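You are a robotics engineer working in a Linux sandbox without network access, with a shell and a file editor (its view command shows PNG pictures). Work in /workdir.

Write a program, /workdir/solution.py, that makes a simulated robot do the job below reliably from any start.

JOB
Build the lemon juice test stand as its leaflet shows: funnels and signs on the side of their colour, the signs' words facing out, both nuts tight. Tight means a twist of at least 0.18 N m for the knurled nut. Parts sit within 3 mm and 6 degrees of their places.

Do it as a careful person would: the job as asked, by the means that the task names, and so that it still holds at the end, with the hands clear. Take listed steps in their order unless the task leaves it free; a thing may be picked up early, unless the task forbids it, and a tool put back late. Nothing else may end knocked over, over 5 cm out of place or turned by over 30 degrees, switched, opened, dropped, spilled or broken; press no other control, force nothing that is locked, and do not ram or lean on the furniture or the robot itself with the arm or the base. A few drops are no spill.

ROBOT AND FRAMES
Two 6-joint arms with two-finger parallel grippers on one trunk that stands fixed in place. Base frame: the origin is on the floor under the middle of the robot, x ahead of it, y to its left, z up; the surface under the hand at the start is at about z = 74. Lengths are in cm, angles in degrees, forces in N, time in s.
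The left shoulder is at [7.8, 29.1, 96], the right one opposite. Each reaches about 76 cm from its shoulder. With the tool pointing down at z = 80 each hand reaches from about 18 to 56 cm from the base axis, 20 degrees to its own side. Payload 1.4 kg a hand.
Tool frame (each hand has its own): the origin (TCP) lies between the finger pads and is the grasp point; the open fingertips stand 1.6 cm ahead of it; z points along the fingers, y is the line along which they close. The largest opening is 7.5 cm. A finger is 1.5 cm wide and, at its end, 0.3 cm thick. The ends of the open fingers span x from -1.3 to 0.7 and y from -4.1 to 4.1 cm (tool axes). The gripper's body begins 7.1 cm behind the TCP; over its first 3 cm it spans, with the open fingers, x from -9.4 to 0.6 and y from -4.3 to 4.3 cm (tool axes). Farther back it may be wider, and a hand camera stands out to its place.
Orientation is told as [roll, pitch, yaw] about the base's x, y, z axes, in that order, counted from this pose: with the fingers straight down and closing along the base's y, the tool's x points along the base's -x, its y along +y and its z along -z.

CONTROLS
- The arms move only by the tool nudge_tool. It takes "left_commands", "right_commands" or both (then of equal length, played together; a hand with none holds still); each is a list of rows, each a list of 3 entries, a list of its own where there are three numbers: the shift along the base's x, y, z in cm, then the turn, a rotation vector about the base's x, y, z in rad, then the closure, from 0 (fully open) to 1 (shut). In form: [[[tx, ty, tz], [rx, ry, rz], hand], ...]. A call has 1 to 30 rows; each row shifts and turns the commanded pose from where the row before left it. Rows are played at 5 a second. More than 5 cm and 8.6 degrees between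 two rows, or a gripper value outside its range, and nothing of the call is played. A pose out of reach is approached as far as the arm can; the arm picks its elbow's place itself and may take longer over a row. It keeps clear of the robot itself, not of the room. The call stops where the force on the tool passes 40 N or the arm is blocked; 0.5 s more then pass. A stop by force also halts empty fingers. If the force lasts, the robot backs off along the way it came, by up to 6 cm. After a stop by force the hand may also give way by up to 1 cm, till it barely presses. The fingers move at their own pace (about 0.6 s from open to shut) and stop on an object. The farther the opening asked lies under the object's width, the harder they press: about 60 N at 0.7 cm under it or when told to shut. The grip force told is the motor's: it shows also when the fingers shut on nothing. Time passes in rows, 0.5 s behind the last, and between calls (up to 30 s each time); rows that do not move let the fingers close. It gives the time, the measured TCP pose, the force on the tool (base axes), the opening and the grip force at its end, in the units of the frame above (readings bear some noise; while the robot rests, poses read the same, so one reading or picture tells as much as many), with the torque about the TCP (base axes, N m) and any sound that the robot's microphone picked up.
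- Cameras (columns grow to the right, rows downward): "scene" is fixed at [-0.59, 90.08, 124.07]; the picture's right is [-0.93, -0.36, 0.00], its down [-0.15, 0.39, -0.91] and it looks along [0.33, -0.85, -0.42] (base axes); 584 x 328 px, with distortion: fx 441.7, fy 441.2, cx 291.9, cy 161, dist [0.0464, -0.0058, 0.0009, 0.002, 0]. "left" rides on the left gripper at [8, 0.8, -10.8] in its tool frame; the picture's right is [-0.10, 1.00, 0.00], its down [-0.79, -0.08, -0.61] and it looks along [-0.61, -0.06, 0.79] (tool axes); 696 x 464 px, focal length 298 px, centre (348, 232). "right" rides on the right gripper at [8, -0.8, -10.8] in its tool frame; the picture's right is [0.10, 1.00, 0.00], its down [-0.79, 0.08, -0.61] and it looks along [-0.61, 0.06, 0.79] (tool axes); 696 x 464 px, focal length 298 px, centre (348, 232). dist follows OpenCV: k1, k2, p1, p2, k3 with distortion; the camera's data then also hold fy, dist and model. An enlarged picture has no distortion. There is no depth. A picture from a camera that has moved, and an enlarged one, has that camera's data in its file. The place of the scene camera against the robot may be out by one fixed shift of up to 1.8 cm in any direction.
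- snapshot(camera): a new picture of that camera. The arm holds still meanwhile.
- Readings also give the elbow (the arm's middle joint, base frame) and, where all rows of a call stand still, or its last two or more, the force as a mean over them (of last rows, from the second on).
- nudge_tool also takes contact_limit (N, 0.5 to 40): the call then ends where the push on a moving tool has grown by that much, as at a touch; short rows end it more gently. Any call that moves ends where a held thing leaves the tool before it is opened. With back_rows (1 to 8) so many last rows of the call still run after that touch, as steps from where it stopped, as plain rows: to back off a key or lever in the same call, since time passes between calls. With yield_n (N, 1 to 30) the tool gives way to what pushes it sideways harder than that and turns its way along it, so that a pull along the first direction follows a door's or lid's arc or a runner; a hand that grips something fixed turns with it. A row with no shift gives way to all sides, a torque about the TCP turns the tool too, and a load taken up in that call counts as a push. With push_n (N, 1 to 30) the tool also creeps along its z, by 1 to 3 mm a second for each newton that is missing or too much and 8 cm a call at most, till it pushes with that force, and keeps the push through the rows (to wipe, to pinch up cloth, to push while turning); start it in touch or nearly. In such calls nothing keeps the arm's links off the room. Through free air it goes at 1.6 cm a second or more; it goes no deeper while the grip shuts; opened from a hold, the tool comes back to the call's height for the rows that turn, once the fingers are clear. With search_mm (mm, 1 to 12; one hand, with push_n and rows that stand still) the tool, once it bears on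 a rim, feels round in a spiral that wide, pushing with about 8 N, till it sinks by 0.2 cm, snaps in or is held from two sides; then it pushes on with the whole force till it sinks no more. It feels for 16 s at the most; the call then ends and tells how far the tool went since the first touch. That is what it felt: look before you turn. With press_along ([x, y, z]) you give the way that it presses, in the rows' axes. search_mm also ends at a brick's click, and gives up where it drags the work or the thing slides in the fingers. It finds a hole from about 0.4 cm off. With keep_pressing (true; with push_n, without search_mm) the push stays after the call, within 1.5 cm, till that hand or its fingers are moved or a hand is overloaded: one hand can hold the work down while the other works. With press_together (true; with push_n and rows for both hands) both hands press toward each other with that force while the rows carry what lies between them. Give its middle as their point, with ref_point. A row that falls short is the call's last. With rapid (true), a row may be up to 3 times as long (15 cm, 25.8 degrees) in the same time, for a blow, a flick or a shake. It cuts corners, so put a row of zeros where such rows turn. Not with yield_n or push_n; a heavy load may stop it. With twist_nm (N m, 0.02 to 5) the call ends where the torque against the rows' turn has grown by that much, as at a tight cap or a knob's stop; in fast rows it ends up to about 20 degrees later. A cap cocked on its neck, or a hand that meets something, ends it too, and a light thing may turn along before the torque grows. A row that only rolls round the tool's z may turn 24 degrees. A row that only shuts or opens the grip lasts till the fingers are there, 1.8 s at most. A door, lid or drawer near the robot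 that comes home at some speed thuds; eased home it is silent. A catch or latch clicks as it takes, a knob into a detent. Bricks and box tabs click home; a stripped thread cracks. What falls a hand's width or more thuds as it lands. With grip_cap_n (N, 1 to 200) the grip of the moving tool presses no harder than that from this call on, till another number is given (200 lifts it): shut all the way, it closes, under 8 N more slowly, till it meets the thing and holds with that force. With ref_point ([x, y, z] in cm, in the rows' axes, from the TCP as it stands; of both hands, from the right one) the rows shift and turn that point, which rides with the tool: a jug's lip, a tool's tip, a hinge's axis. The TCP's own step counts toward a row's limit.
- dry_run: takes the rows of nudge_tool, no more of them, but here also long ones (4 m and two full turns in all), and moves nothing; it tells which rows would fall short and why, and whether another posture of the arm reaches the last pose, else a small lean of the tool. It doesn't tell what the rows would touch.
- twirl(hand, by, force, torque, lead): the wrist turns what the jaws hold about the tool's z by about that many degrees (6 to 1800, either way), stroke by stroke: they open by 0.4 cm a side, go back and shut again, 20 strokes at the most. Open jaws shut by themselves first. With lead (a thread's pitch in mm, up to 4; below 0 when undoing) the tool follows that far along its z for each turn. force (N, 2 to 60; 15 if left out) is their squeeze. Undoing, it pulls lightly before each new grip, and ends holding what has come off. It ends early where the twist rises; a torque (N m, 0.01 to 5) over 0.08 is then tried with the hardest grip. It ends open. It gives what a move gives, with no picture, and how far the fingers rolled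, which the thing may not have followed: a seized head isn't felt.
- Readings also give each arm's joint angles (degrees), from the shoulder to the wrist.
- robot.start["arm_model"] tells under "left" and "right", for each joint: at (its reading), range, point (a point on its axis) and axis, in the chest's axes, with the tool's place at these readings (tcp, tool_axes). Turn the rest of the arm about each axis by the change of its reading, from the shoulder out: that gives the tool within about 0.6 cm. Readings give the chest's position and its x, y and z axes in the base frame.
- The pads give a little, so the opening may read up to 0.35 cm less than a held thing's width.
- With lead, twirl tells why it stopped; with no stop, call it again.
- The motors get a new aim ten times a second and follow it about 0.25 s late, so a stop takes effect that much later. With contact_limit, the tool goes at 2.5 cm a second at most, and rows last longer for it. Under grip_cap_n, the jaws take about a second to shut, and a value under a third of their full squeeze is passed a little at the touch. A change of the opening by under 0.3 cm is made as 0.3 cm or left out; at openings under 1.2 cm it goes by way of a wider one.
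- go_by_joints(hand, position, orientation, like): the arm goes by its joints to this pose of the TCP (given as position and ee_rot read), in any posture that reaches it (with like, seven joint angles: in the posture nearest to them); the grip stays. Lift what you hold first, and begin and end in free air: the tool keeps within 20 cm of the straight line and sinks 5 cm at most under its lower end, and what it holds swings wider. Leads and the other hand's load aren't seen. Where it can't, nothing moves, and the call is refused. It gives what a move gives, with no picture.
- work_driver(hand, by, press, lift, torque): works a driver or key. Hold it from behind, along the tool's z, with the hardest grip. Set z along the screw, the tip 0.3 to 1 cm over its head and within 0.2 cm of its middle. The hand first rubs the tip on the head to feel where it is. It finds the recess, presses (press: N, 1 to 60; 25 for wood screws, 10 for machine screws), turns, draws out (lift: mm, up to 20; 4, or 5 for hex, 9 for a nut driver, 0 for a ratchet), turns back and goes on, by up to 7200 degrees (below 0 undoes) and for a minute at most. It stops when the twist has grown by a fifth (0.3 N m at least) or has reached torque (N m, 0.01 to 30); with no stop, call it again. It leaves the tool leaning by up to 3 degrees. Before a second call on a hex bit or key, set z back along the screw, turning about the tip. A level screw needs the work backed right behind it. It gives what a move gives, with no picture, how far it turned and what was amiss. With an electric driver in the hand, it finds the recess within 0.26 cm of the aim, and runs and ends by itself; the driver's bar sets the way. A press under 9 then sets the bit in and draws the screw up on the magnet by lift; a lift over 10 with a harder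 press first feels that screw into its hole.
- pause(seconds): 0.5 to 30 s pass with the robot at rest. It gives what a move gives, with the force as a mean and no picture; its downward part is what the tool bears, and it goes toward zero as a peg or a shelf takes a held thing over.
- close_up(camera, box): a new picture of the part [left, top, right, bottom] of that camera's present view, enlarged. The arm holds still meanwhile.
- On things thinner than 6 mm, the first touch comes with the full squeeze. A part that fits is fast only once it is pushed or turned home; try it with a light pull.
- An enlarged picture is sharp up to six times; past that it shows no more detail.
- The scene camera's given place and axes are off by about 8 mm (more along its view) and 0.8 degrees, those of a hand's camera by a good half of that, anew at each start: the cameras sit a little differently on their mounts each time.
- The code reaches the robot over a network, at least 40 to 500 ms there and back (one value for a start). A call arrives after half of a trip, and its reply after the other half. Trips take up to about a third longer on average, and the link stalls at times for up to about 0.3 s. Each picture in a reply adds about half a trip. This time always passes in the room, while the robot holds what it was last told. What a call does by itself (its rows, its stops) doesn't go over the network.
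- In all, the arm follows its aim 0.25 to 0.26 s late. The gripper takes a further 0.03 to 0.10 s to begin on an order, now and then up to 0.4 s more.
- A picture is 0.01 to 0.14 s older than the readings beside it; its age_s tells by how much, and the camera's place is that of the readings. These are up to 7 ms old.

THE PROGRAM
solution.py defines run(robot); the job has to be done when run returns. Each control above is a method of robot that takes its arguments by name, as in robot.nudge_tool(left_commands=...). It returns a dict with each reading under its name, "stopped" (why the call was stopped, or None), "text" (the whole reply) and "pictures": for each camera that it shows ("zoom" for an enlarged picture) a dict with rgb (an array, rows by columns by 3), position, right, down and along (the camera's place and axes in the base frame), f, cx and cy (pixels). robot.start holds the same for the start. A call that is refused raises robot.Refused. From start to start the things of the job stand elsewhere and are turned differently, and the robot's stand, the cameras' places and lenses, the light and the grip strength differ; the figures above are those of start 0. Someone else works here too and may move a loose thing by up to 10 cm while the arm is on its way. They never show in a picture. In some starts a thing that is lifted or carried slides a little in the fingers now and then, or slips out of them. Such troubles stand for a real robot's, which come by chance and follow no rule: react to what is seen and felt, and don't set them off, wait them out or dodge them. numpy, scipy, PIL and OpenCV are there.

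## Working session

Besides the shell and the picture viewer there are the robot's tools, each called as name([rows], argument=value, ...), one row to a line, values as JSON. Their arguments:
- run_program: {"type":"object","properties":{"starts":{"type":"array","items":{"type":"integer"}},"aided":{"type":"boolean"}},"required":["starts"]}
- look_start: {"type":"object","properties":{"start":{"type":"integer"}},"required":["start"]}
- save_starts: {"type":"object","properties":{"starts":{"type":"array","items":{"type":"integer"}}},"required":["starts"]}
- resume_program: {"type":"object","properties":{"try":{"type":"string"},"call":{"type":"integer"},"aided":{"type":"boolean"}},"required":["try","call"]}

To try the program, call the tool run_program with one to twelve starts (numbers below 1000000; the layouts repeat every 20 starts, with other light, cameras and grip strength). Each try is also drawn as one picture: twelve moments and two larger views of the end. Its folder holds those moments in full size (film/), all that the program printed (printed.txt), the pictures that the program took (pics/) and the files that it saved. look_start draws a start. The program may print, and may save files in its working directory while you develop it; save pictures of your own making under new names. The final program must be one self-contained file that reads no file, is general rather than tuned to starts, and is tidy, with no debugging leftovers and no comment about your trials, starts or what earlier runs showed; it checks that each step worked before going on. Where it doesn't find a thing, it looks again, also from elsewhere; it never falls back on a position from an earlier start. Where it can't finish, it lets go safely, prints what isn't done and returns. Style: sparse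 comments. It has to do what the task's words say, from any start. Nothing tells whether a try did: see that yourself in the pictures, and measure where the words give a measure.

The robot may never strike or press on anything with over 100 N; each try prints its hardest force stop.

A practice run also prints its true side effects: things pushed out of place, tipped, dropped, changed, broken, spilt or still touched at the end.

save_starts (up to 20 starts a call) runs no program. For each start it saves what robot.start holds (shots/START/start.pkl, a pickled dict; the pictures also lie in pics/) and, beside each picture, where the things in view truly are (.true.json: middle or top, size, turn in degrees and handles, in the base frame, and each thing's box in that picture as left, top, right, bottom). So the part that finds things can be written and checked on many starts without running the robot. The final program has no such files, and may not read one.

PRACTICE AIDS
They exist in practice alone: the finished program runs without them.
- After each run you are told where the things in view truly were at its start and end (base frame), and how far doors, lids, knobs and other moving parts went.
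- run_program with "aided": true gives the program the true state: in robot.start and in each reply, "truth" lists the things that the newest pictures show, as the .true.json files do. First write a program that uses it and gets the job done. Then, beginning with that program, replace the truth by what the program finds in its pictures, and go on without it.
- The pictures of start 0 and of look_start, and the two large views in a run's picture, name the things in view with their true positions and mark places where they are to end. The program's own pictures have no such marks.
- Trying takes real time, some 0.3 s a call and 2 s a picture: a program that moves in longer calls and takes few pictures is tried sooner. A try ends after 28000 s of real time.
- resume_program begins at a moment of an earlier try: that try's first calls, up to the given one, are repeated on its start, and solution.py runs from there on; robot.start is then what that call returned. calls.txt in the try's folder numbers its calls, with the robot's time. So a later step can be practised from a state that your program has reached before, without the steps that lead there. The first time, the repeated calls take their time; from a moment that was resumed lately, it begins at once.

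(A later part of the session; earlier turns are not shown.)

```bash
cd /workdir && ls && wc -l src/*.py dev/*.py && cat mk.py && cat dev/rec.py dev/n3.py
```

```text
dev
kin0.py
lay.py
mk.py
mont.py
pics
plot.py
runs
shots
show.py
solution.py
src
start0
v
   138 src/a_geom.py
   291 src/b_arm.py
   178 src/c_shapes.py
   173 src/d_vision.py
   152 src/e_room.py
   104 src/f_calib.py
   178 src/g_find.py
   152 src/h_plan.py
    76 src/i_survey.py
   261 src/j_hands.py
    82 src/k_job.py
    68 dev/an.py
   115 dev/base.py
    20 dev/e1.py
    25 dev/e2.py
    16 dev/e3.py
    29 dev/e4.py
    33 dev/e5.py
    30 dev/e6.py
    35 dev/e7.py
    13 dev/e8.py
    17 dev/g1.py
    31 dev/g2.py
    48 dev/g3.py
    14 dev/g4.py
    33 dev/g5.py
   115 dev/lab.py
    30 dev/n1.py
     4 dev/n2.py
     4 dev/n3.py
    78 dev/rec.py
    26 dev/t1.py
     9 dev/t2.py
    28 dev/t3.py
  2606 total
"""python3 mk.py [final] [stop=NAME] [from=RUN:CALL[:START]] [extra.py]"""
import sys,glob,base64,zlib,re
src=''.join(open(f).read() for f in sorted(glob.glob('src/*.py')))
if 'final' in sys.argv:
    src=''.join(l for l in src.splitlines(True) if not l.rstrip().endswith('#dev')).rstrip()+'\n'
else:
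    src+='\n'+open('dev/rec.py').read()
    for a in sys.argv[1:]:
        if a.startswith('stop='): src+=f'STOP_AT={a[5:]!r}\n'
        elif a.startswith('from='):
            r,c,*s=a[5:].split(':');f=glob.glob(f'runs/{int(r):03d}_start{s[0] if s else "*"}/ck_{int(c):04d}_*.pkl')[0];print(f)
            src+=f'STATE=({int(c)},{base64.b64encode(zlib.compress(open(f,"rb").read()))!r})\n'
        else: src+=open(a).read()
compile(src,'solution.py','exec');open('solution.py','w').write(src)
import pickle, time, base64, zlib, traceback, io
np.set_printoptions(precision=2, suppress=True, linewidth=220)
def say(*a):
    print(*[str(x).replace('array(','').replace('np.float64','') for x in a],file=open('say.txt','a'))
class Rec:
    def __init__(s,robot,base=0):
        s._r=robot;s.start=robot.start;s.Refused=robot.Refused;s.log=[None]*base+[('start',{},s.strip(robot.start))];s.t=0;s.views=[]
    def strip(s,r):
        r=dict(r)
        if 'pictures' in r: r['pictures']={k:{a:b for a,b in p.items() if a!='rgb'} for k,p in r['pictures'].items()}
        return r
    def __getattr__(s,name):
        if name.startswith('__'): raise AttributeError(name)
        def f(**kw):
            try: r=getattr(s._r,name)(**kw)
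            except s.Refused as e:
                s.log.append((name,kw,{'refused':str(e)}));say('   REFUSED',len(s.log)-1,e);raise
            s.log.append((name,kw,s.strip(r)));s.t=r.get('time_s',s.t);s.last=r
            if r.get('stopped'): say('   STOP',len(s.log)-1,r['stopped'])
            for l in r.get('text','').split('\n'):
                if 'sound' in l or 'heard' in l: say('   SOUND',len(s.log)-1,l)
            return r
        return f
    def save(s): pickle.dump(s.log,open('log.pkl','wb'))
class _P(pickle.Pickler):
    def persistent_id(s,o):
        if isinstance(o,type) and globals().get(o.__name__) is o and o.__module__==Room.__module__: return ('c',o.__name__)
        if type(o).__name__=='Rec': return ('r',)
        if isinstance(o,Shape):
            for k,v in SHAPES.items():
                if v is o: return ('s',k)
def dumps(o):
    b=io.BytesIO();_P(b).dump(o);return b.getvalue()
def loads(data,robot):
    class U(pickle.Unpickler):
        def persistent_load(s,p): return robot if p[0]=='r' else globals()[p[1]] if p[0]=='c' else SHAPES[p[1]]
    return U(io.BytesIO(data)).load()
class Halt(BaseException): pass
STOP_AT=None;STATE=None
def checkpoint(room,name):
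    n=len(room.robot.log)-1
    open(f'ck_{n:04d}_{name}.pkl','wb').write(dumps(room));say('CK',n,name,room.robot.t,round(time.time()-T0))
    if name==STOP_AT: raise Halt()
T0=time.time()
_Fit=Fit
class Fit(_Fit):
    def __init__(s,shape,guess,spread,views,others=(),*a,**k):
        super().__init__(shape,guess,spread,views,others,*a,**k)
        kind=[n for n,v in SHAPES.items() if v is shape]
        if kind and REC and all(hasattr(v,'call') for v in views):
            with open('fits.pkl','ab') as f: f.write(dumps(dict(kind=kind[0],guess=guess,spread=s.spread,pose=s.pose,match=s.match,others=[(o.corners,T) for o,T in others],views=[dict(call=v.call,f=v.f,centre=v.centre,pose=v.pose,hands=[(o.corners,T) for o,T in v.hands]) for v in views])))
_look=Room.look
def _looked(room,arm,points=None):
    v=_look(room,arm,points);v.call=len(room.robot.log)-1;cv2.imwrite(f'p{v.call}.png',v.rgb[:,:,::-1]);return v
Room.look=_looked
REC=None
_run=run
def run(robot):
    global REC
    REC=r=Rec(robot,STATE[0] if STATE else 0)
    try:
        if STATE: resumed(loads(zlib.decompress(base64.b64decode(STATE[1])),r))
        else: _run(r)
    except Halt: pass
    except Exception:
        say(traceback.format_exc());print(traceback.format_exc()[-600:])
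    finally: r.save()
def truth(*names):
    for l in REC.log[:-6:-1]:
        if l and l[2].get('truth'):
            T=l[2]['truth'];T=T['things'] if isinstance(T,dict) and 'things' in T else T
            say('    TRUE',[tuple(v for k,v in t.items() if k not in('box','size','foot_top_z')) for t in T if any(n in t['name'] for n in names)]);return
def fresh(room):
    room.arms[0].mate,room.arms[1].mate=room.arms[::-1]
    for p in room.parts: p.shape=SHAPES[p.kind]
    for a in room.arms:
        if not hasattr(a,'gain'): a.gain,a.bias,a.threshold=np.ones(6),np.zeros(6),np.full((2,6),1.35)
def resumed(room): fresh(room);build(room)
_build=build
def build(room):
    room.seats=[s for s in room.seats if s.kind!='cone']
    _build(room)
```

```bash
cd /workdir && cat src/a_geom.py src/b_arm.py
```

```text
"""Builds the lemon juice test stand with two soft arms and their hand cameras.

Lengths are in cm and angles in degrees; poses are 4x4 matrices in the base frame.
"""
import itertools

import cv2
import numpy as np
from scipy import ndimage
from scipy.linalg import eigh
from scipy.optimize import least_squares
from scipy.spatial import ConvexHull
from scipy.spatial.transform import Rotation

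TABLE = 74.0
X, Y, Z = 0, 1, 2


class Trouble(Exception):
    """A step did not work out."""


class NoWay(Trouble):
    """A move can't be made; the arm has not stirred."""


# ---------------------------------------------------------------- geometry

def turn(axis, angle):
    a = np.radians(np.asarray(angle, float))
    T = np.tile(np.eye(4), a.shape + (1, 1))
    i, j = (axis + 1) % 3, (axis + 2) % 3
    T[..., i, i] = T[..., j, j] = np.cos(a)
    T[..., j, i], T[..., i, j] = np.sin(a), -np.sin(a)
    return T


def shift(x=0.0, y=0.0, z=0.0):
    p = np.stack(np.broadcast_arrays(x, y, z), -1)
    T = np.tile(np.eye(4), p.shape[:-1] + (1, 1))
    T[..., :3, 3] = p
    return T


def standing(x, y, z=TABLE, yaw=0.0):
    return shift(x, y, z) @ turn(Z, yaw)


def inv(T):
    return np.linalg.inv(T)


def apply(T, points):
    return np.asarray(points, float) @ np.swapaxes(T[..., :3, :3], -1, -2) + (
        T[:3, 3] if T.ndim == 2 else T[..., None, :3, 3])


def moved(T, step):
    """T shifted by step[:3] and turned about its own origin by step[3:], in base axes."""
    step = np.asarray(step, float)
    out = np.tile(T, step.shape[:-1] + (1, 1))
    out[..., :3, :3] = Rotation.from_rotvec(np.radians(step[..., 3:])).as_matrix() @ T[:3, :3]
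    out[..., :3, 3] += step[..., :3]
    return out


def step_to(A, B):
    spin = Rotation.from_matrix(B[..., :3, :3] @ np.swapaxes(A[..., :3, :3], -1, -2))
    return np.concatenate([B[..., :3, 3] - A[..., :3, 3], np.degrees(spin.as_rotvec())], -1)


def norm(v):
    return np.linalg.norm(v, axis=-1)


def wrap(angle, period=360.0):
    return (angle + period / 2) % period - period / 2


def yaw_of(T):
    return np.degrees(np.arctan2(T[..., 1, 0], T[..., 0, 0]))


def lean_of(T):
    return np.degrees(np.arccos(np.clip(T[..., 2, 2], -1, 1)))


def upright(T):
    return standing(*T[:3, 3], yaw_of(T))


def pointing(heading, tilt):
    """Tool pointing down, its tip swung forward by tilt along the heading."""
    return turn(Z, heading) @ turn(Y, 180 - np.asarray(tilt, float))


def ring(r, z, n=16, x=0.0, y=0.0):
    a = np.linspace(0, 2 * np.pi, n, endpoint=False)
    return np.stack([x + r * np.cos(a), y + r * np.sin(a), np.full(n, float(z))], 1)


class Solid:
    """A convex body, for hiding things from a camera and for keeping clear of."""

    def __init__(self, corners):
        self.corners = np.asarray(corners, float)
        hull = ConvexHull(self.corners)
        self.planes = np.unique(hull.equations.round(4), axis=0)
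        self.middle = self.corners.mean(0)
        self.radius = norm(self.corners - self.middle).max()

    def distance(self, points):
        return (points @ self.planes[:, :3].T + self.planes[:, 3]).max(-1)

    def hides(self, eye, points, slack):
        at_eye = self.planes[:, :3] @ eye + self.planes[:, 3] - slack
        rate = (points - eye) @ self.planes[:, :3].T
        t = -at_eye / np.where(np.abs(rate) < 1e-9, 1e-9, rate)
        enter = np.where(rate < 0, t, 0).max(-1)
        leave = np.where(rate >= 0, t, 1).min(-1)
        return enter < np.minimum(leave, 1)

    def skin(self, spacing):
        low, high = self.corners.min(0), self.corners.max(0)
        axes = [np.linspace(a, b, int((b - a) / spacing) + 2) for a, b in zip(low, high)]
        grid = np.stack(np.meshgrid(*axes), -1).reshape(-1, 3)
        d = self.distance(grid)
        return np.concatenate([grid[(d < 1e-3) & (d > -0.6 * spacing)], self.corners])


def block(xs, ys, zs):
    return Solid(list(itertools.product(xs, ys, zs)))


def drum(*profile):
    return Solid(np.concatenate([ring(r, z) for r, z in profile]))


# ---------------------------------------------------------------- the arms

JOINT_LOW = np.array([-140, -85, 5, -87, -87, -117.0])
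JOINT_HIGH = np.array([140, 115, 172, 87, 87, 117.0])
UPPER_ARM, FOREARM, FOREARM_BEND = 26.4, np.hypot(6, 24.5), np.degrees(np.arctan2(6, 24.5))
WRIST_TO_TCP = shift(4.4, 0, 16.63)
FULL_OPENING = 7.5
FRICTION = np.array([0.65, 0.5, 1.06, 1.15, 1.25, 1.0])
SWING_PLAY, GEAR_GIVE = 0.18, 0.06
STIFFNESS = np.array([80, 80, 80, 10, 10, 10.0])
PULSE_SLOPE = 1.8


def chain(side, q):
    """Frames of the elbow, the pitch joint, the wrist and the tool."""
    q = np.moveaxis(np.asarray(q, float), -1, 0)
    elbow = shift(6, 30 * side, 96) @ turn(Z, q[0]) @ shift(2) @ turn(Y, q[1]) @ shift(z=UPPER_ARM)
    pitch = elbow @ turn(Y, q[2]) @ shift(-6, 0, 24.5)
    wrist = pitch @ turn(Y, q[3]) @ shift(z=7.4) @ turn(X, q[4])
    return elbow, pitch, wrist, wrist @ turn(Z, q[5]) @ WRIST_TO_TCP


def forward(side, q):
    return chain(side, q)[-1]


def inverse(side, T):
    """Joint angles for a tool pose; NaN where it is out of reach."""
    w = (T @ inv(WRIST_TO_TCP))[..., :3, 3] - [6, 30 * side, 96]
    swing = np.degrees(np.arctan2(w[..., 1], w[..., 0]))
    M = turn(Z, -swing) @ T
    pitch = np.degrees(np.arctan2(M[..., 0, 2], M[..., 2, 2])) % 360
    lean = np.degrees(np.arcsin(np.clip(-M[..., 1, 2], -1, 1)))
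    roll = yaw_of(turn(X, -lean) @ turn(Y, -pitch) @ M)
    x = np.hypot(w[..., 0], w[..., 1]) - 2 - 7.4 * np.sin(np.radians(pitch))
    z = w[..., 2] - 7.4 * np.cos(np.radians(pitch))
    c = (x * x + z * z - UPPER_ARM ** 2 - FOREARM ** 2) / (2 * UPPER_ARM * FOREARM)
    e = np.arccos(np.where(np.abs(c) <= 1, c, np.nan))
    shoulder = np.degrees(np.arctan2(x, z) - np.arctan2(FOREARM * np.sin(e), UPPER_ARM + FOREARM * np.cos(e)))
    elbow = np.degrees(e) + FOREARM_BEND
    return np.stack([swing, shoulder, elbow, pitch - shoulder - elbow, lean, roll], -1)


def jacobian(side, q, point=np.eye(4)):
    return step_to(forward(side, q) @ point, forward(side, q + 0.01 * np.eye(6)) @ point).T / 0.01


def leeway(q):
    """Degrees left to the nearest joint limit, or to the stretched elbow."""
    room = np.minimum(q - JOINT_LOW, JOINT_HIGH - q).min(-1)
    return np.nan_to_num(np.minimum(room, (q[..., 2] - FOREARM_BEND - 6) / 2), nan=-99.0)


def loading(q):
    """Friction and sag of each joint as angles; both grow with the weight that it bears."""
    a = np.radians(np.cumsum(q[1:4]))
    wrist = (0.089 + 0.067 * np.cos(np.radians(q[4]))) * np.sin(a[2])
    elbow = wrist + 0.55 * np.sin(a[1] - 0.24)
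    shoulder = elbow + 0.9 * np.sin(a[0])
    return FRICTION + [0, 1.25 * abs(shoulder), 0, 4 * abs(wrist), 0, 0], np.array([0, -0.35 * shoulder, -0.3 * elbow, 0, 0, 0])


def paces(count, ramp=5):
    """Steps, as shares of the top speed, that ease in and out."""
    k = np.arange(count) + 0.5
    return np.minimum(1, np.minimum(k, count - k) / ramp)


class Arm:
    """One arm: its readings, its calibration and moves that allow for the joints' friction."""

    def __init__(self, robot, name):
        self.robot, self.name = robot, name
        self.side = s = 1 if name == "left" else -1
        self.mount = shift(8.0, 0.77 * s, -10.77)
        axes = [[-0.0972 * s, 0.9953, -0.001], [-0.7866, -0.077 * s, -0.6126], [-0.6098, -0.0596 * s, 0.7903]]
        self.mount[:3, :3] = Rotation.from_matrix(np.transpose(axes)).as_matrix()
        self.errors = np.zeros(15)
        self.gain, self.bias = np.ones(6), np.zeros(6)
        self.threshold = np.full((2, 6), 1.35)
        self.load = self.mate = None
        self.read(robot.start, None)
        self.opening = FULL_OPENING

    def pose_read(self):
        T = shift(*self.reading[0])
        T[:3, :3] = Rotation.from_euler("xyz", self.reading[1], degrees=True).as_matrix()
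        return T @ turn(Y, 180)

    def read(self, reply, command):
        """Joint angles, sharpened by the finer reading of the tool's place and freed of the gears' play."""
        j, s = reply[self.name + "_joint angles"], -self.side
        q = np.array([s * j[0], j[1], j[3], j[4], s * (j[5] - 90), s * j[6]])
        self.reading = reply[self.name + "_position"], reply[self.name + "_ee_rot"]
        weight = 1 / np.array([0.012] * 3 + [0.04] * 3)
        A = np.vstack([jacobian(self.side, q) * weight[:, None], np.eye(6) / 0.035])
        b = np.r_[step_to(forward(self.side, q), self.pose_read()) * weight, np.zeros(6)]
        q = q + np.linalg.lstsq(A, b, rcond=None)[0]
        self.command = q if command is None else command
        strain = self.command - q - loading(q)[1]
        self.q = q - np.r_[np.clip(2 * strain[0], -SWING_PLAY, SWING_PLAY), GEAR_GIVE * strain[1:]]
        self.width = reply[self.name + "_grip_width"]

    def tool_at(self, q, errors=None):
        """errors: six joint offsets, the shift of the arm's foot, six for the camera's mount."""
        errors = self.errors if errors is None else errors
        return shift(*errors[6:9]) @ forward(self.side, q + errors[:6])

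    def camera_mount(self, errors=None):
        return moved(self.mount, (self.errors if errors is None else errors)[9:])

    def joints(self, T):
        return inverse(self.side, shift(*-self.errors[6:9]) @ T) - self.errors[:6]

    @property
    def friction(self):
        return self.gain * loading(self.q)[0]

    @property
    def sag(self):
        return self.bias + loading(self.q)[1]

    @property
    def rest(self):
        """A command that strains nothing but keeps the swing joint's play taken up."""
        return self.q + self.sag + np.eye(6)[0] * np.copysign(0.65 * self.friction[0], self.command[0] - self.q[0])

    @property
    def tool(self):
        return self.tool_at(self.q)

    def rows(self, commands):
        commands = np.vstack([self.command, commands])
        commands[1:] = np.clip(commands[1:], JOINT_LOW, JOINT_HIGH)
        commands[1:, 2] = np.maximum(commands[1:, 2], FOREARM_BEND + 2)
        T = forward(self.side, commands)
        self.command = commands[-1]
        closure = float(np.clip(1 - self.opening / FULL_OPENING, 0, 1))
        return [[d[:3].tolist(), np.radians(d[3:]).tolist(), closure] for d in step_to(T[:-1], T[1:])]

    def send(self, commands, **options):
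        return send({self: commands}, **options)

    def with_lead(self, path):
        """Commands that run ahead of each joint by as much as its friction holds it back."""
        commands, last, way = [], self.q.copy(), np.zeros(6)
        lead = self.command - self.q
        way[0] = np.copysign(0.65, lead[0])
        for q in path:
            going = np.abs(q - last) > 0.12
            way = np.where(going, np.sign(q - last), way)
            last = np.where(going, q, last)
            friction, sag = loading(q)
            lead = lead + np.clip(self.bias + sag + way * self.gain * friction - lead, -1.6, 1.6)
            commands.append(q + lead)
        self.way = way
        return np.array(commands)

    def learn(self, travelled):
        clear = np.abs(travelled) > 0.6
        miss = np.clip(self.command - self.q - self.way * self.friction - self.sag, -0.4, 0.4) * clear
        self.bias[1:] = np.clip(self.bias + 0.15 * miss, -0.4, 0.4)[1:]
        self.gain = np.clip(self.gain + 0.15 * miss * self.way, 0.6, 1.5)

    def timed(self, corners, speed):
        """Rows along a joint path, easing in and out; speed is the top step in cm a row."""
        corners = np.vstack([self.q, corners])
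        fine = np.concatenate([np.linspace(a, b, 6)[1:] for a, b in zip(corners[:-1], corners[1:])])
        fine = np.vstack([self.q, fine])
        T = forward(self.side, fine)
        d = step_to(T[:-1], T[1:])
        length = np.maximum.reduce([norm(d[:, :3]), 0.65 * norm(d[:, 3:]), 0.5 * np.abs(np.diff(fine, axis=0)).max(1)])
        s = np.r_[0, np.cumsum(length + 1e-6)]
        calls = int(s[-1] / (25 * speed)) + 1
        count = next(n for n in range(4, 31) if paces(n).sum() * speed * calls >= s[-1])
        t = np.cumsum(np.tile(paces(count), calls))
        t *= s[-1] / t[-1]
        return np.stack([np.interp(t, s, fine[:, j]) for j in range(6)], 1)

    def follow(self, corners, speed=3.2, free=True, **options):
        path = self.timed(corners, speed)
        before = path[max(0, len(path) - 5)] if len(path) > 5 else self.q.copy()
        reply = self.send(self.with_lead(path), **options)
        if free and not reply["stopped"]:
            self.learn(path[-1] - before)
        return reply

    def straight(self, A, B):
        d = step_to(A, B)
        n = int(max(norm(d[:3]), 0.3 * norm(d[3:])) / 1.0) + 1
        return self.joints(moved(A, np.linspace(0, 1, n + 1)[1:, None] * d))

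    def line(self, T, speed=1.2, **options):
        path = self.straight(self.tool, T)
        if not np.isfinite(path).all():
            raise Trouble("a pose is out of reach")
        return self.follow(path, speed, **options)

    def pulse(self, step):
        """Jerks each joint of the wrist just hard enough to slip by its small step."""
        way, before = np.sign(step), self.q.copy()
        rest = np.where(way, self.rest + step / 2, self.command)
        which = (way > 0).astype(int), np.arange(6)
        self.send([rest, rest + way * self.threshold[which] * self.friction + PULSE_SLOPE * step, rest])
        made = way * (self.q - before)
        short = np.clip(PULSE_SLOPE * (np.abs(step) - made), -0.5, 0.5) + 0.1 * (made < 0.02)
        self.threshold[which] = np.clip(self.threshold[which] + 0.45 * short * np.abs(way), 0.6, 2.4)

    def steps_to(self, goal, point, tolerance, radius):
        """Steps of the shoulder and the wrist that bring a point riding with the tool to the goal."""
        weight = 1 / np.array([tolerance, tolerance, 0.01, 2.0, 2.0, min(3.0, np.degrees(tolerance / radius))])
        J = jacobian(self.side, self.q, point) * weight[:, None]
        miss = step_to(self.tool @ point, goal) * weight
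        options = []
        for wrist in itertools.product((0, 1), repeat=3):
            A = J * (0, 1, 0, *wrist)
            step = np.linalg.solve(A.T @ A + 0.01 * np.eye(6), A.T @ miss)
            options.append((norm(miss - A @ step) ** 2 + 1.0 * sum(wrist), step))
        return min(options, key=lambda option: option[0])[1]

    def trim(self, goal, point, tolerance=0.035, tries=7, radius=3.0):
        """Sets the wrist so that the shoulder alone would bring the point to the goal."""
        self.relax()
        for _ in range(tries):
            step = self.steps_to(goal, point, tolerance, radius) * [0, 0, 0, 1, 1, 1]
            if not step.any():
                break
            self.pulse(np.clip(step, -0.9, 0.9))
        say('     trim', _, step_to(self.tool @ point, goal)) #dev

    def sink(self, depth, point):
        """Lowers by the shoulder alone; with the other joints at rest, friction can't bend the path."""
        angle = -depth / jacobian(self.side, self.q, point)[2, 1]
        lead = self.q[1] + self.sag[1] + np.sign(angle) * self.friction[1]
        commands = np.tile(self.command, (5, 1))
        commands[:, 1] = lead + angle * np.linspace(0, 1, 5)
        return self.send(commands)

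    def bracing(self, force, point, q=None):
        """How far the joints must be commanded past their place for a point of the tool to exert a force."""
        J = jacobian(self.side, self.q if q is None else q, point)
        return np.degrees(np.degrees(J[:3]).T @ force / 100 / STIFFNESS)

    def wiggle(self, force, point, rows=8, strength=1.3):
        """Presses down while the wrist shakes off its friction."""
        push = self.bracing(np.array([0, 0, -force]), point)
        push[1:3] += np.sign(push[1:3]) * self.friction[1:3]
        k = np.arange(rows)[:, None]
        shake = np.hstack([np.zeros((rows, 3)), np.cos(k * np.pi / 2 + np.array([0, 1, 0.5]) * np.pi / 2)])
        fade = np.minimum(1, (rows - 1 - k) / 2)
        return self.send(self.rest + push * np.minimum(1, (k + 1) / 3) + strength * fade * shake * self.friction)

    def relax(self):
        return self.send([self.rest])

    def reset(self):
        """Commands the pose that the tool has, after the robot has changed the command by itself."""
        place, turned_to = self.reading
        command = inverse(self.side, self.pose_read())
        self.read(self.robot.go_by_joints(hand=self.name, position=place, orientation=turned_to), command)

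    def twist(self, rate):
        """The torque (N m) that the arm exerts along a motion with these joint rates, less its friction."""
        strain = self.command - self.q - self.sag - np.sign(rate) * self.friction
        return np.radians(strain) * STIFFNESS @ rate

    def grip(self, opening, force=None):
        self.opening = opening
        return self.send([self.command], **({} if force is None else {"grip_cap_n": force}))


def send(commands, **options):
    """Plays joint commands on one arm or both; a stop leaves each arm commanded where it stands."""
    count = max(len(c) for c in commands.values())
    padded = {arm: np.vstack([c, np.tile(c[-1], (count - len(c), 1))]) for arm, c in commands.items()}
    first = next(iter(commands))
    for start in range(0, count, 30):
        rows = {arm.name + "_commands": arm.rows(c[start:start + 30]) for arm, c in padded.items()}
        reply = first.robot.nudge_tool(**rows, **options)
        for arm in (first, first.mate):
            arm.read(reply, None if reply["stopped"] else arm.command)
        if reply["stopped"]:
            break
        if "out of reach" in reply["text"]:
            say('   REACH', [t for t in reply['text'].split('\n') if 'out of reach' in t]) #dev
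            for arm in commands:
                arm.reset()
            break
    return reply
```

```bash
cd /workdir && cat src/c_shapes.py src/d_vision.py
```

```text
# ---------------------------------------------------------------- shapes of the parts and of the hand

def edge(a, b, n, inset=0.1):
    """Edge samples: rows of a point and the direction of the edge there."""
    a, b = np.array(a, float), np.array(b, float)
    inset = min(inset, 0.5 / norm(b - a))
    points = a + np.linspace(inset, 1 - inset, n)[:, None] * (b - a)
    return np.hstack([points, np.tile((b - a) / norm(b - a), (n, 1))])


def frame(hx, hy, z, counts, x=0.0, y=0.0):
    c = [(x - hx, y - hy, z), (x + hx, y - hy, z), (x + hx, y + hy, z), (x - hx, y + hy, z)]
    return np.vstack([edge(c[i], c[(i + 1) % 4], counts[i % 2]) for i in range(4)])


def uprights(hx, hy, z0, z1, n, x=0.0, y=0.0):
    return np.vstack([edge((x + i * hx, y + j * hy, z0), (x + i * hx, y + j * hy, z1), n)
                      for i in (-1, 1) for j in (-1, 1)])


def circle(r, z, n, x=0.0, y=0.0):
    return np.hstack([ring(r, z, n, x, y), ring(1, 0, n)[:, [1, 0, 2]] * [-1, 1, 0]])


def grid(xs, ys, zs):
    return np.array(list(itertools.product(xs, ys, zs)), float)


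class Shape:
    """A part with its origin in the middle of its foot. flanks are round walls, as (r0, z0, r1, z1);
    spots are places that show its colour; it looks the same after a turn by period (0: any turn)."""

    def __init__(self, solids, edges, spots, flanks=(), period=0):
        self.solids, self.edges, self.spots = solids, np.vstack(edges), spots
        self.flanks, self.period = flanks, period
        corners = np.vstack([s.corners for s in solids])
        self.height, self.radius = corners[:, 2].max(), norm(corners[:, :2]).max()
        self.skin = np.vstack([s.skin(1.3) for s in solids])

    def outline(self, eye):
        found = [self.edges]
        for r0, z0, r1, z1 in self.flanks:
            c = (r0 + (r1 - r0) / (z1 - z0) * (eye[2] - z0)) / max(norm(eye[:2]), 1e-6)
            if abs(c) < 0.95:
                for a in np.arctan2(eye[1], eye[0]) + np.arccos(c) * np.array([1, -1]):
                    u = np.array([np.cos(a), np.sin(a)])
                    found.append(edge([*r0 * u, z0], [*r1 * u, z1], int(2.5 * np.hypot(z1 - z0, r1 - r0)) + 1))
        return np.vstack(found)


SLAB_TOP, SLOT_X, SLOT_Y, SOCKET_X, RING_X, ROW_Y = 2.2, 10.8, -4.2, 12.5, 5.2, 1.0
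POST_WOOD, POST_TOP, BRIDGE_TOP, FUNNEL_TOP, NUT_TOP = 11.8, 14.0, 1.2, 5.4, 1.6
CONE_PROFILE = [(2.2, 0), (2.25, 1.5), (2.05, 2.8), (1.45, 4.1), (0.5, 5.1)]


def make_shapes():
    both = (-1, 1)
    slab = Shape(
        [block((-14.8, 14.8), (-6, 6), (0, SLAB_TOP))],
        [frame(14.8, 6, SLAB_TOP, (36, 14))]
        + [frame(2.86, 0.26, SLAB_TOP, (9, 1), s * SLOT_X, SLOT_Y) for s in both]
        + [frame(0.945, 0.945, SLAB_TOP, (4, 4), s * SOCKET_X, ROW_Y) for s in both]
        + [circle(r, SLAB_TOP, 28, s * RING_X, ROW_Y) for s in both for r in (2.675, 2.13)],
        grid((-13.8, -9.5, -1.5, 1.5, 9.5, 13.8), (-5.3, -2, 4.8), [SLAB_TOP]), period=360)
    bridge = Shape(
        [block((-14.2, 14.2), (-2.8, 2.8), (0, BRIDGE_TOP))],
        [frame(14.19, 2.79, z, (40, 12)) for z in (0, BRIDGE_TOP)]
        + [circle(r, BRIDGE_TOP, n, s * x, 0) for s in both for r, x, n in ((1.89, RING_X, 32), (0.355, SOCKET_X, 12))],
        grid((-13.5, -11, -8.5, -2, 0, 2, 8.5, 11, 13.5), (-2.1, 0, 2.1), [BRIDGE_TOP]), period=180)
    sign = Shape(
        [block((-2.8, 2.8), (-0.2, 0.2), (0, 4.6))],
        [frame(2.8, 0.18, 4.58, (12, 0)), uprights(2.8, 0.15, 0.1, 4.6, 14), frame(2.8, 0.2, 0.08, (12, 0))],
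        np.vstack([grid((-2.4, -1.2, 0, 1.2, 2.4), [0], (1.5, 4.3)), grid((-2.5, 2.5), [0], (2.4, 3.4))]), period=360)
    post = Shape(
        [block((-0.9, 0.9), (-0.9, 0.9), (0, POST_WOOD)), drum((0.3, POST_WOOD), (0.3, 13.85), (0.2, POST_TOP))],
        [uprights(0.895, 0.895, 0.1, POST_WOOD, 16), frame(0.895, 0.895, POST_WOOD, (4, 4)), frame(0.9, 0.9, 0.1, (5, 5)),
         circle(0.2, POST_TOP + 0.02, 8)],
        grid([0], [0], np.linspace(3.5, 11, 10)), [(0.293, POST_WOOD, 0.293, 13.85)], 90)
    glass = Shape(
        [drum((1.87, 0), (2.2, 7.6))],
        [circle(2.2, 7.6, 40), circle(1.95, 7.6, 30), circle(1.87, 0, 36)]
        + [circle(1.87 + 0.043 * z, z, 12) for z in (1.6, 2.64, 3.68, 4.72)],
        np.vstack([ring(1.2, z, 5) for z in (1.2, 3, 5, 6.8)]), [(1.87, 0, 2.2, 7.6)])
    nut = Shape(
        [drum((0.8, 0), (1.22, 0.3), (1.22, NUT_TOP))],
        [circle(1.21, NUT_TOP, 36), circle(0.341, NUT_TOP, 20), circle(1.22, 0.3, 36)],
        np.vstack([ring(0.8, NUT_TOP, 8), ring(0.6, 0.5, 4)]), [(1.26, 0.3, 1.26, NUT_TOP)])
    funnel = Shape(
        [drum((1.83, 0), (1.83, 2.34)), drum((1.83, 2.34), (4.25, 4.19), (4.25, FUNNEL_TOP)),
         block((-0.7, 0.7), (-6.1, -4.1), (4.34, 5.33))],
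        [circle(4.25, FUNNEL_TOP, 56), circle(3.935, FUNNEL_TOP, 40), circle(4.25, 4.19, 40), circle(1.83, 0, 32),
         frame(0.697, 0.95, 5.33, (4, 6), 0, -5.15), frame(0.697, 0.95, 4.34, (4, 6), 0, -5.15),
         uprights(0.697, 0, 4.34, 5.33, 2, 0, -6.1)],
        ring(3.4, 5.0, 14), [(1.83, 0, 1.83, 2.34), (1.83, 2.34, 4.25, 4.19)], 360)
    sieve = Shape(
        [drum((3.4, 0), (3.8, 1)), drum((4.3, 1.0), (4.3, 1.3)), block((-0.66, 0.66), (-0.66, 0.66), (1, 3.0))],
        [circle(4.3, 1.3, 56), circle(3.54, 1.3, 40), circle(4.3, 1.0, 30), frame(0.503, 0.503, 3.2, (4, 4)),
         frame(0.664, 0.664, 3.0, (3, 3)), uprights(0.664, 0.664, 1.3, 3.0, 6)],
        np.vstack([ring(3.9, 1.3, 12), ring(1.8, 0.5, 6)]), period=90)
    cone = Shape(
        [drum(*CONE_PROFILE, (0.1, 5.4))], [circle(2.2, 0, 48)],
        np.vstack([ring(1.6, 1, 6), ring(1.3, 3, 6), ring(0.3, 4.6, 2)]),
        [(*a, *b) for a, b in zip(CONE_PROFILE, CONE_PROFILE[1:])])
    rack = Shape(
        [block((-8.5, 8.5), (-5, 5), (0, 2.4))], [frame(8.5, 5, 2.4, (20, 12)), frame(8.5, 5, 0, (20, 12))],
        grid([0], [0], [2.4]), period=360)
    return dict(slab=slab, bridge=bridge, sign=sign, post=post, glass=glass, nut=nut,
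                funnel=funnel, sieve=sieve, cone=cone, rack=rack)


def joined(*placed):
    """One shape out of several, given as (kind, offset)."""
    solids = [Solid(s.corners + offset) for kind, offset in placed for s in SHAPES[kind].solids]
    return Shape(solids, [SHAPES[kind].edges + np.r_[offset, 0, 0, 0] for kind, offset in placed], None, period=360)


SHAPES = make_shapes()
SHAPES["frame"] = joined(("slab", np.zeros(3)), *(("post", np.array([s * SOCKET_X, ROW_Y, SLAB_TOP - 1.6])) for s in (-1, 1)))


def finger_back(z):
    return -0.67 - 0.95 * (1.6 - z)


def finger_thickness(z):
    return np.interp(z, (-7.1, -6, -1, 1.6), (2.4, 2.2, 0.6, 0.25))


def finger_solid(z0, z1, s):
    return Solid([(x, s * y, z) for z in (z0, z1) for x in (finger_back(z), 0.6) for y in (0, finger_thickness(z))])


FINGERS = {s: [finger_solid(1.6, -1, s), finger_solid(-1, -7.1, s)] for s in (-1, 1)}
PALM = block((-9.4, 0.8), (-5.5, 5.5), (-13, -7))
WRIST = block((-8.4, -0.4), (-4, 4), (-24, -13))


def hand_solids(T, opening):
    return [(PALM, T), (WRIST, T)] + [(f, T @ shift(y=s * opening / 2)) for s in (-1, 1) for f in FINGERS[s]]


def finger_edges(opening):
    """The outline of both fingertips as the hand's own camera sees it."""
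    found = []
    for s in (-1, 1):
        y = s * (opening / 2 + 0.12)
        found += [edge((finger_back(1.6), y, 1.6), (finger_back(-2), y, -2), 14),
                  edge((finger_back(1.6), y, 1.6), (0.6, y, 1.6), 6, 0.2),
                  edge((0.6, y, 1.6), (0.6, y + s * 0.25, 1.6), 4, 0.35),
                  edge((0.6, y + s * 0.25, 1.6), (0.6, y + s * 0.6, -1), 12)]
    return np.vstack(found)


def hand_balls(side, opening):
    """Balls (x, y, z, radius, 1 for the fingers' ends) that fill the hand and its camera."""
    balls = []
    for z in (1.5, 0.7, -0.2, -1.2, -2.4, -3.8, -5.3):
        half = finger_thickness(z) / 2
        for x in np.linspace(0.6 - half, finger_back(z) + half, 2 if z > 1 else 3 if z > -2 else 4):
            balls += [(x, s * (opening / 2 + half), z, half, z > -2) for s in (-1, 1)]
    balls += [(x, y, z, 1.6, 0) for x in (-7.8, -5.5, -3.2, -0.9) for y in (-4.2, -1.4, 1.4, 4.2) for z in (-8.7, -11.2)]
    balls += [(-4.4, 0, z, 4, 0) for z in (-13.5, -17)]
    balls += [(8.6, 0.8 * side, -11.6, 1.8, 0)] + [(8.6 - d, 0.8 * side, -11.6 - 0.45 * d, 0.9, 0) for d in (2, 4, 6, 8)]
    return np.array(balls)


class Part:
    def __init__(self, kind, pose, colour=None):
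        self.kind, self.pose, self.colour = kind, pose, colour or kind
        self.shape = SHAPES[kind]
        self.name = f"{colour} {kind}" if colour else kind
        self.seat = None
        self.done = False

    def solids(self, pose=None):
        return [(s, self.pose if pose is None else pose) for s in self.shape.solids]


# ---------------------------------------------------------------- fitting shapes to pictures

def sample(image, uv):
    uv = np.asarray(uv, np.float32)
    flat = uv.reshape(-1, 2)
    padded = np.resize(flat, (-(-len(flat) // 1000), 1000, 2))
    out = cv2.remap(image, padded, None, cv2.INTER_LINEAR, borderMode=cv2.BORDER_REPLICATE)
    return out.reshape((-1,) + image.shape[2:])[:len(flat)].reshape(uv.shape[:-1] + image.shape[2:])


class Eye:
    """A hand's camera at some pose."""
    f, centre, size = 298.0, np.array([347.5, 231.5]), np.array([696, 464])

    def __init__(self, pose):
        self.set_pose(pose)

    def set_pose(self, pose):
        self.pose, self.inverse, self.eye = pose, inv(pose), pose[:3, 3]

    def project(self, points):
        p = apply(self.inverse, points)
        return p[..., :2] / np.maximum(p[..., 2:], 0.5) * self.f + self.centre

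    def inside(self, uv, border=3):
        return ((uv > border) & (uv < self.size - 1 - border)).all(-1)

    def sees(self, points, solids, slack=-0.15):
        seen = np.ones(len(points), bool)
        for solid, T in solids:
            back = inv(T)
            seen &= ~solid.hides(apply(back, self.eye), apply(back, points), -slack)
        return seen

    def scale(self, point):
        return self.f / norm(point - self.eye)


class View(Eye):
    """A picture of a hand's camera, with the place it was taken from."""

    def __init__(self, picture, arm, hands):
        super().__init__(arm.tool @ arm.camera_mount())
        self.rgb, self.size = picture["rgb"], np.array(picture["rgb"].shape[1::-1])
        self.f, self.centre = picture["f"], np.array([picture["cx"], picture["cy"]]) - 0.5
        self.arm, self.posture, self.hands = arm, arm.q, hands

    def smooth(self):
        return cv2.GaussianBlur(self.rgb.astype(np.float32), (0, 0), 0.7)


class Fit:
    """Finds the pose at which a shape's edges lie on the edges in some views.

    The pose may depart from the guess by spread @ z, with z of unit variance.
    """

    def __init__(self, shape, guess, spread, views, others=(), search=True):
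        self.shape, self.guess, self.views = shape, guess, views
        self.spread = np.diag(spread) if np.ndim(spread) == 1 else spread
        self.blockers = [list(others) + v.hands for v in views]
        self.images = [v.smooth() for v in views]
        starts = [(np.zeros(6), 2)] + [(z, 0) for z in (self.search() if search else [])]
        self.match, self.weakest, self.z, self.count, self.doubt = max(
            (self.refine(*start) for start in starts), key=lambda fit: fit[0] + 0.5 * fit[1] - 0.003 * fit[2] @ fit[2])
        self.pose = self.pose_at(self.z)
        self.good = self.weakest > 0.33 and self.count > 15

    def pose_at(self, z):
        return moved(self.guess, z @ self.spread.T)

    def samples(self, T):
        """For each view, the visible edge samples in the shape's frame."""
        found = []
        for view, blockers in zip(self.views, self.blockers):
            eye = apply(inv(T), view.eye)
            E = self.shape.outline(eye)
            for solid in self.shape.solids:
                E = E[~solid.hides(eye, E[:, :3], -0.04)]
            P = apply(T, E[:, :3])
            found.append(E[view.inside(view.project(P), 5) & view.sees(P, blockers, -0.1)])
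        return found

    @staticmethod
    def across(view, T, E):
        u = view.project(apply(T, E[:, :3]))
        t = view.project(apply(T, E[:, :3] + 0.01 * E[:, 3:])) - u
        t /= norm(t)[..., None] + 1e-12
        return u, t[..., ::-1] * [1, -1]

    def search(self):
        rng = np.random.default_rng(0)
        sets = [(v, E[::len(E) // 70 + 1]) for v, E in zip(self.views, self.samples(self.guess)) if len(E) > 8]
        if not sets:
            return []
        maps = [self.edge_maps(v) for v, _ in sets]
        zs = np.vstack([np.zeros(6), rng.normal(size=(2500, 6)) * 1.15])
        for blur, keep in ((2.6, 40), (1.6, 12), (0.9, 1)):
            poses, score = self.pose_at(zs), 0
            for (view, E), (zoom, layers) in zip(sets, maps):
                u, n = self.across(view, poses, E)
                layer = np.round(np.arctan2(n[..., 1], n[..., 0]) * 8 / np.pi).astype(int) % 8
                soft = cv2.GaussianBlur(cv2.dilate(layers, np.ones((3, 3)), iterations=int(blur)), (0, 0), blur)
                pixel = np.clip(np.round((u + 0.5) * zoom - 0.5), 0, np.array(soft.shape[1::-1]) - 1).astype(int)
                score = score + soft[pixel[..., 1], pixel[..., 0], layer].sum(1)
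            score = score / sum(len(E) for _, E in sets) - 0.003 * (zs ** 2).sum(1)
            best = zs[np.argsort(-score)[:keep]]
            jitter = min(0.4, 0.09 * blur / np.abs(self.spread[:3]).max())
            zs = np.vstack([best, best[rng.integers(keep, size=1200)] + rng.normal(size=(1200, 6)) * jitter])
        return best

    def edge_maps(self, view):
        zoom = min(1.0, 10 / view.scale(self.guess[:3, 3]))
        image = cv2.resize(view.smooth(), None, fx=zoom, fy=zoom, interpolation=cv2.INTER_AREA)
        gy, gx = np.gradient(np.log(image + 15), axis=(0, 1))
        xx, xy, yy = (gx * gx).sum(-1), (gx * gy).sum(-1), (gy * gy).sum(-1)
        strength, way = np.sqrt(xx + yy), np.arctan2(2 * xy, xx - yy)
        facing = np.maximum(np.cos(way[..., None] - np.arange(8, dtype=np.float32) * np.float32(np.pi / 4)), 0)
        return zoom, (strength ** 2 / (strength ** 2 + 0.06 ** 2))[..., None] * facing

    def nearest_edges(self, image, u, n, reach):
        s = np.arange(-reach - 1, reach + 1.01, 0.5)
        along = n[:, ::-1] * [1, -1]
        line = sum(sample(image, (u + k * along)[:, None] + s[:, None] * n[:, None]) for k in (-2, -0.7, 0.7, 2)) / 4
        step = norm(line[:, 2:] - line[:, :-2])
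        contrast = step / (norm(line[:, 1:-1]) + 25)
        s, rows = s[1:-1], np.arange(len(u))
        peak = (step[:, 1:-1] >= step[:, :-2]) & (step[:, 1:-1] >= step[:, 2:])
        worth = np.sqrt(contrast[:, 1:-1]) * np.exp(-(s[1:-1] / reach) ** 2) * peak
        i = worth.argmax(1) + 1
        a, b, c = step[rows, i - 1], step[rows, i], step[rows, i + 1]
        offset = s[i] + 0.25 * np.clip((a - c) / np.minimum(a - 2 * b + c, -1e-6), -1, 1)
        strength = contrast[rows, i] * (worth.max(1) > 0)
        return offset, strength ** 2 / (strength ** 2 + 0.02 ** 2)

    def refine(self, z, skip):
        """From a start near the answer: the share of edges that match, their number, z and its doubt."""
        for width in (0.3, 0.22, 0.15, 0.1, 0.07, 0.07)[skip:]:
            poses = self.pose_at(z + np.vstack([np.zeros(6), 1e-3 * np.eye(6)]))
            rows = []
            for view, image, E in zip(self.views, self.images, self.samples(poses[0])):
                if len(E):
                    u, n = self.across(view, poses, E)
                    scale = view.scale(poses[0, :3, 3])
                    reach = max(width * scale, 1.5 + 8 * width)
                    offset, weight = self.nearest_edges(image, u[0], n[0], reach)
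                    slope = ((u[1:] - u[0]) * n[0]).sum(-1).T / 1e-3
                    noise = np.hypot(0.5, 0.015 * scale)
                    rows.append(np.column_stack([slope / noise, offset / noise, weight, np.full(len(E), reach / noise / 4)]))
            if not rows:
                return 0.0, 0.0, z, 0, np.full(6, np.inf)
            rows = np.vstack(rows)
            A, b, weight, soft = rows[:, :6], rows[:, 6], rows[:, 7], rows[:, 8]
            dz = np.zeros(6)
            for _ in range(5):
                w = 0.3 * weight / (1 + ((b - A @ dz) / soft) ** 2)
                H = A.T @ (A * w[:, None]) + np.eye(6)
                dz = np.linalg.solve(H, A.T @ (w * b) - z)
            z = z + dz
        hits = weight * np.exp(-0.5 * ((b - A @ dz) / 1.5) ** 2)
        weakest = eigh(A.T @ (A * hits[:, None]) + 10 * np.eye(6), A.T @ A + 10 * np.eye(6))[0][0]
        return hits.mean(), weakest, z, len(rows), np.sqrt(np.diag(self.spread @ np.linalg.inv(H) @ self.spread.T))


def spread_in(frame_pose, pose, sigmas):
    """A spread given along the axes of, and about the origin of, another frame."""
    R, arm = frame_pose[:3, :3], pose[:3, 3] - frame_pose[:3, 3]
    L = np.zeros((6, 6))
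    L[:3, :3], L[3:, 3:] = R, R
    L[:3, 3:] = np.radians(np.cross(R.T, arm).T)
    return L * sigmas
```

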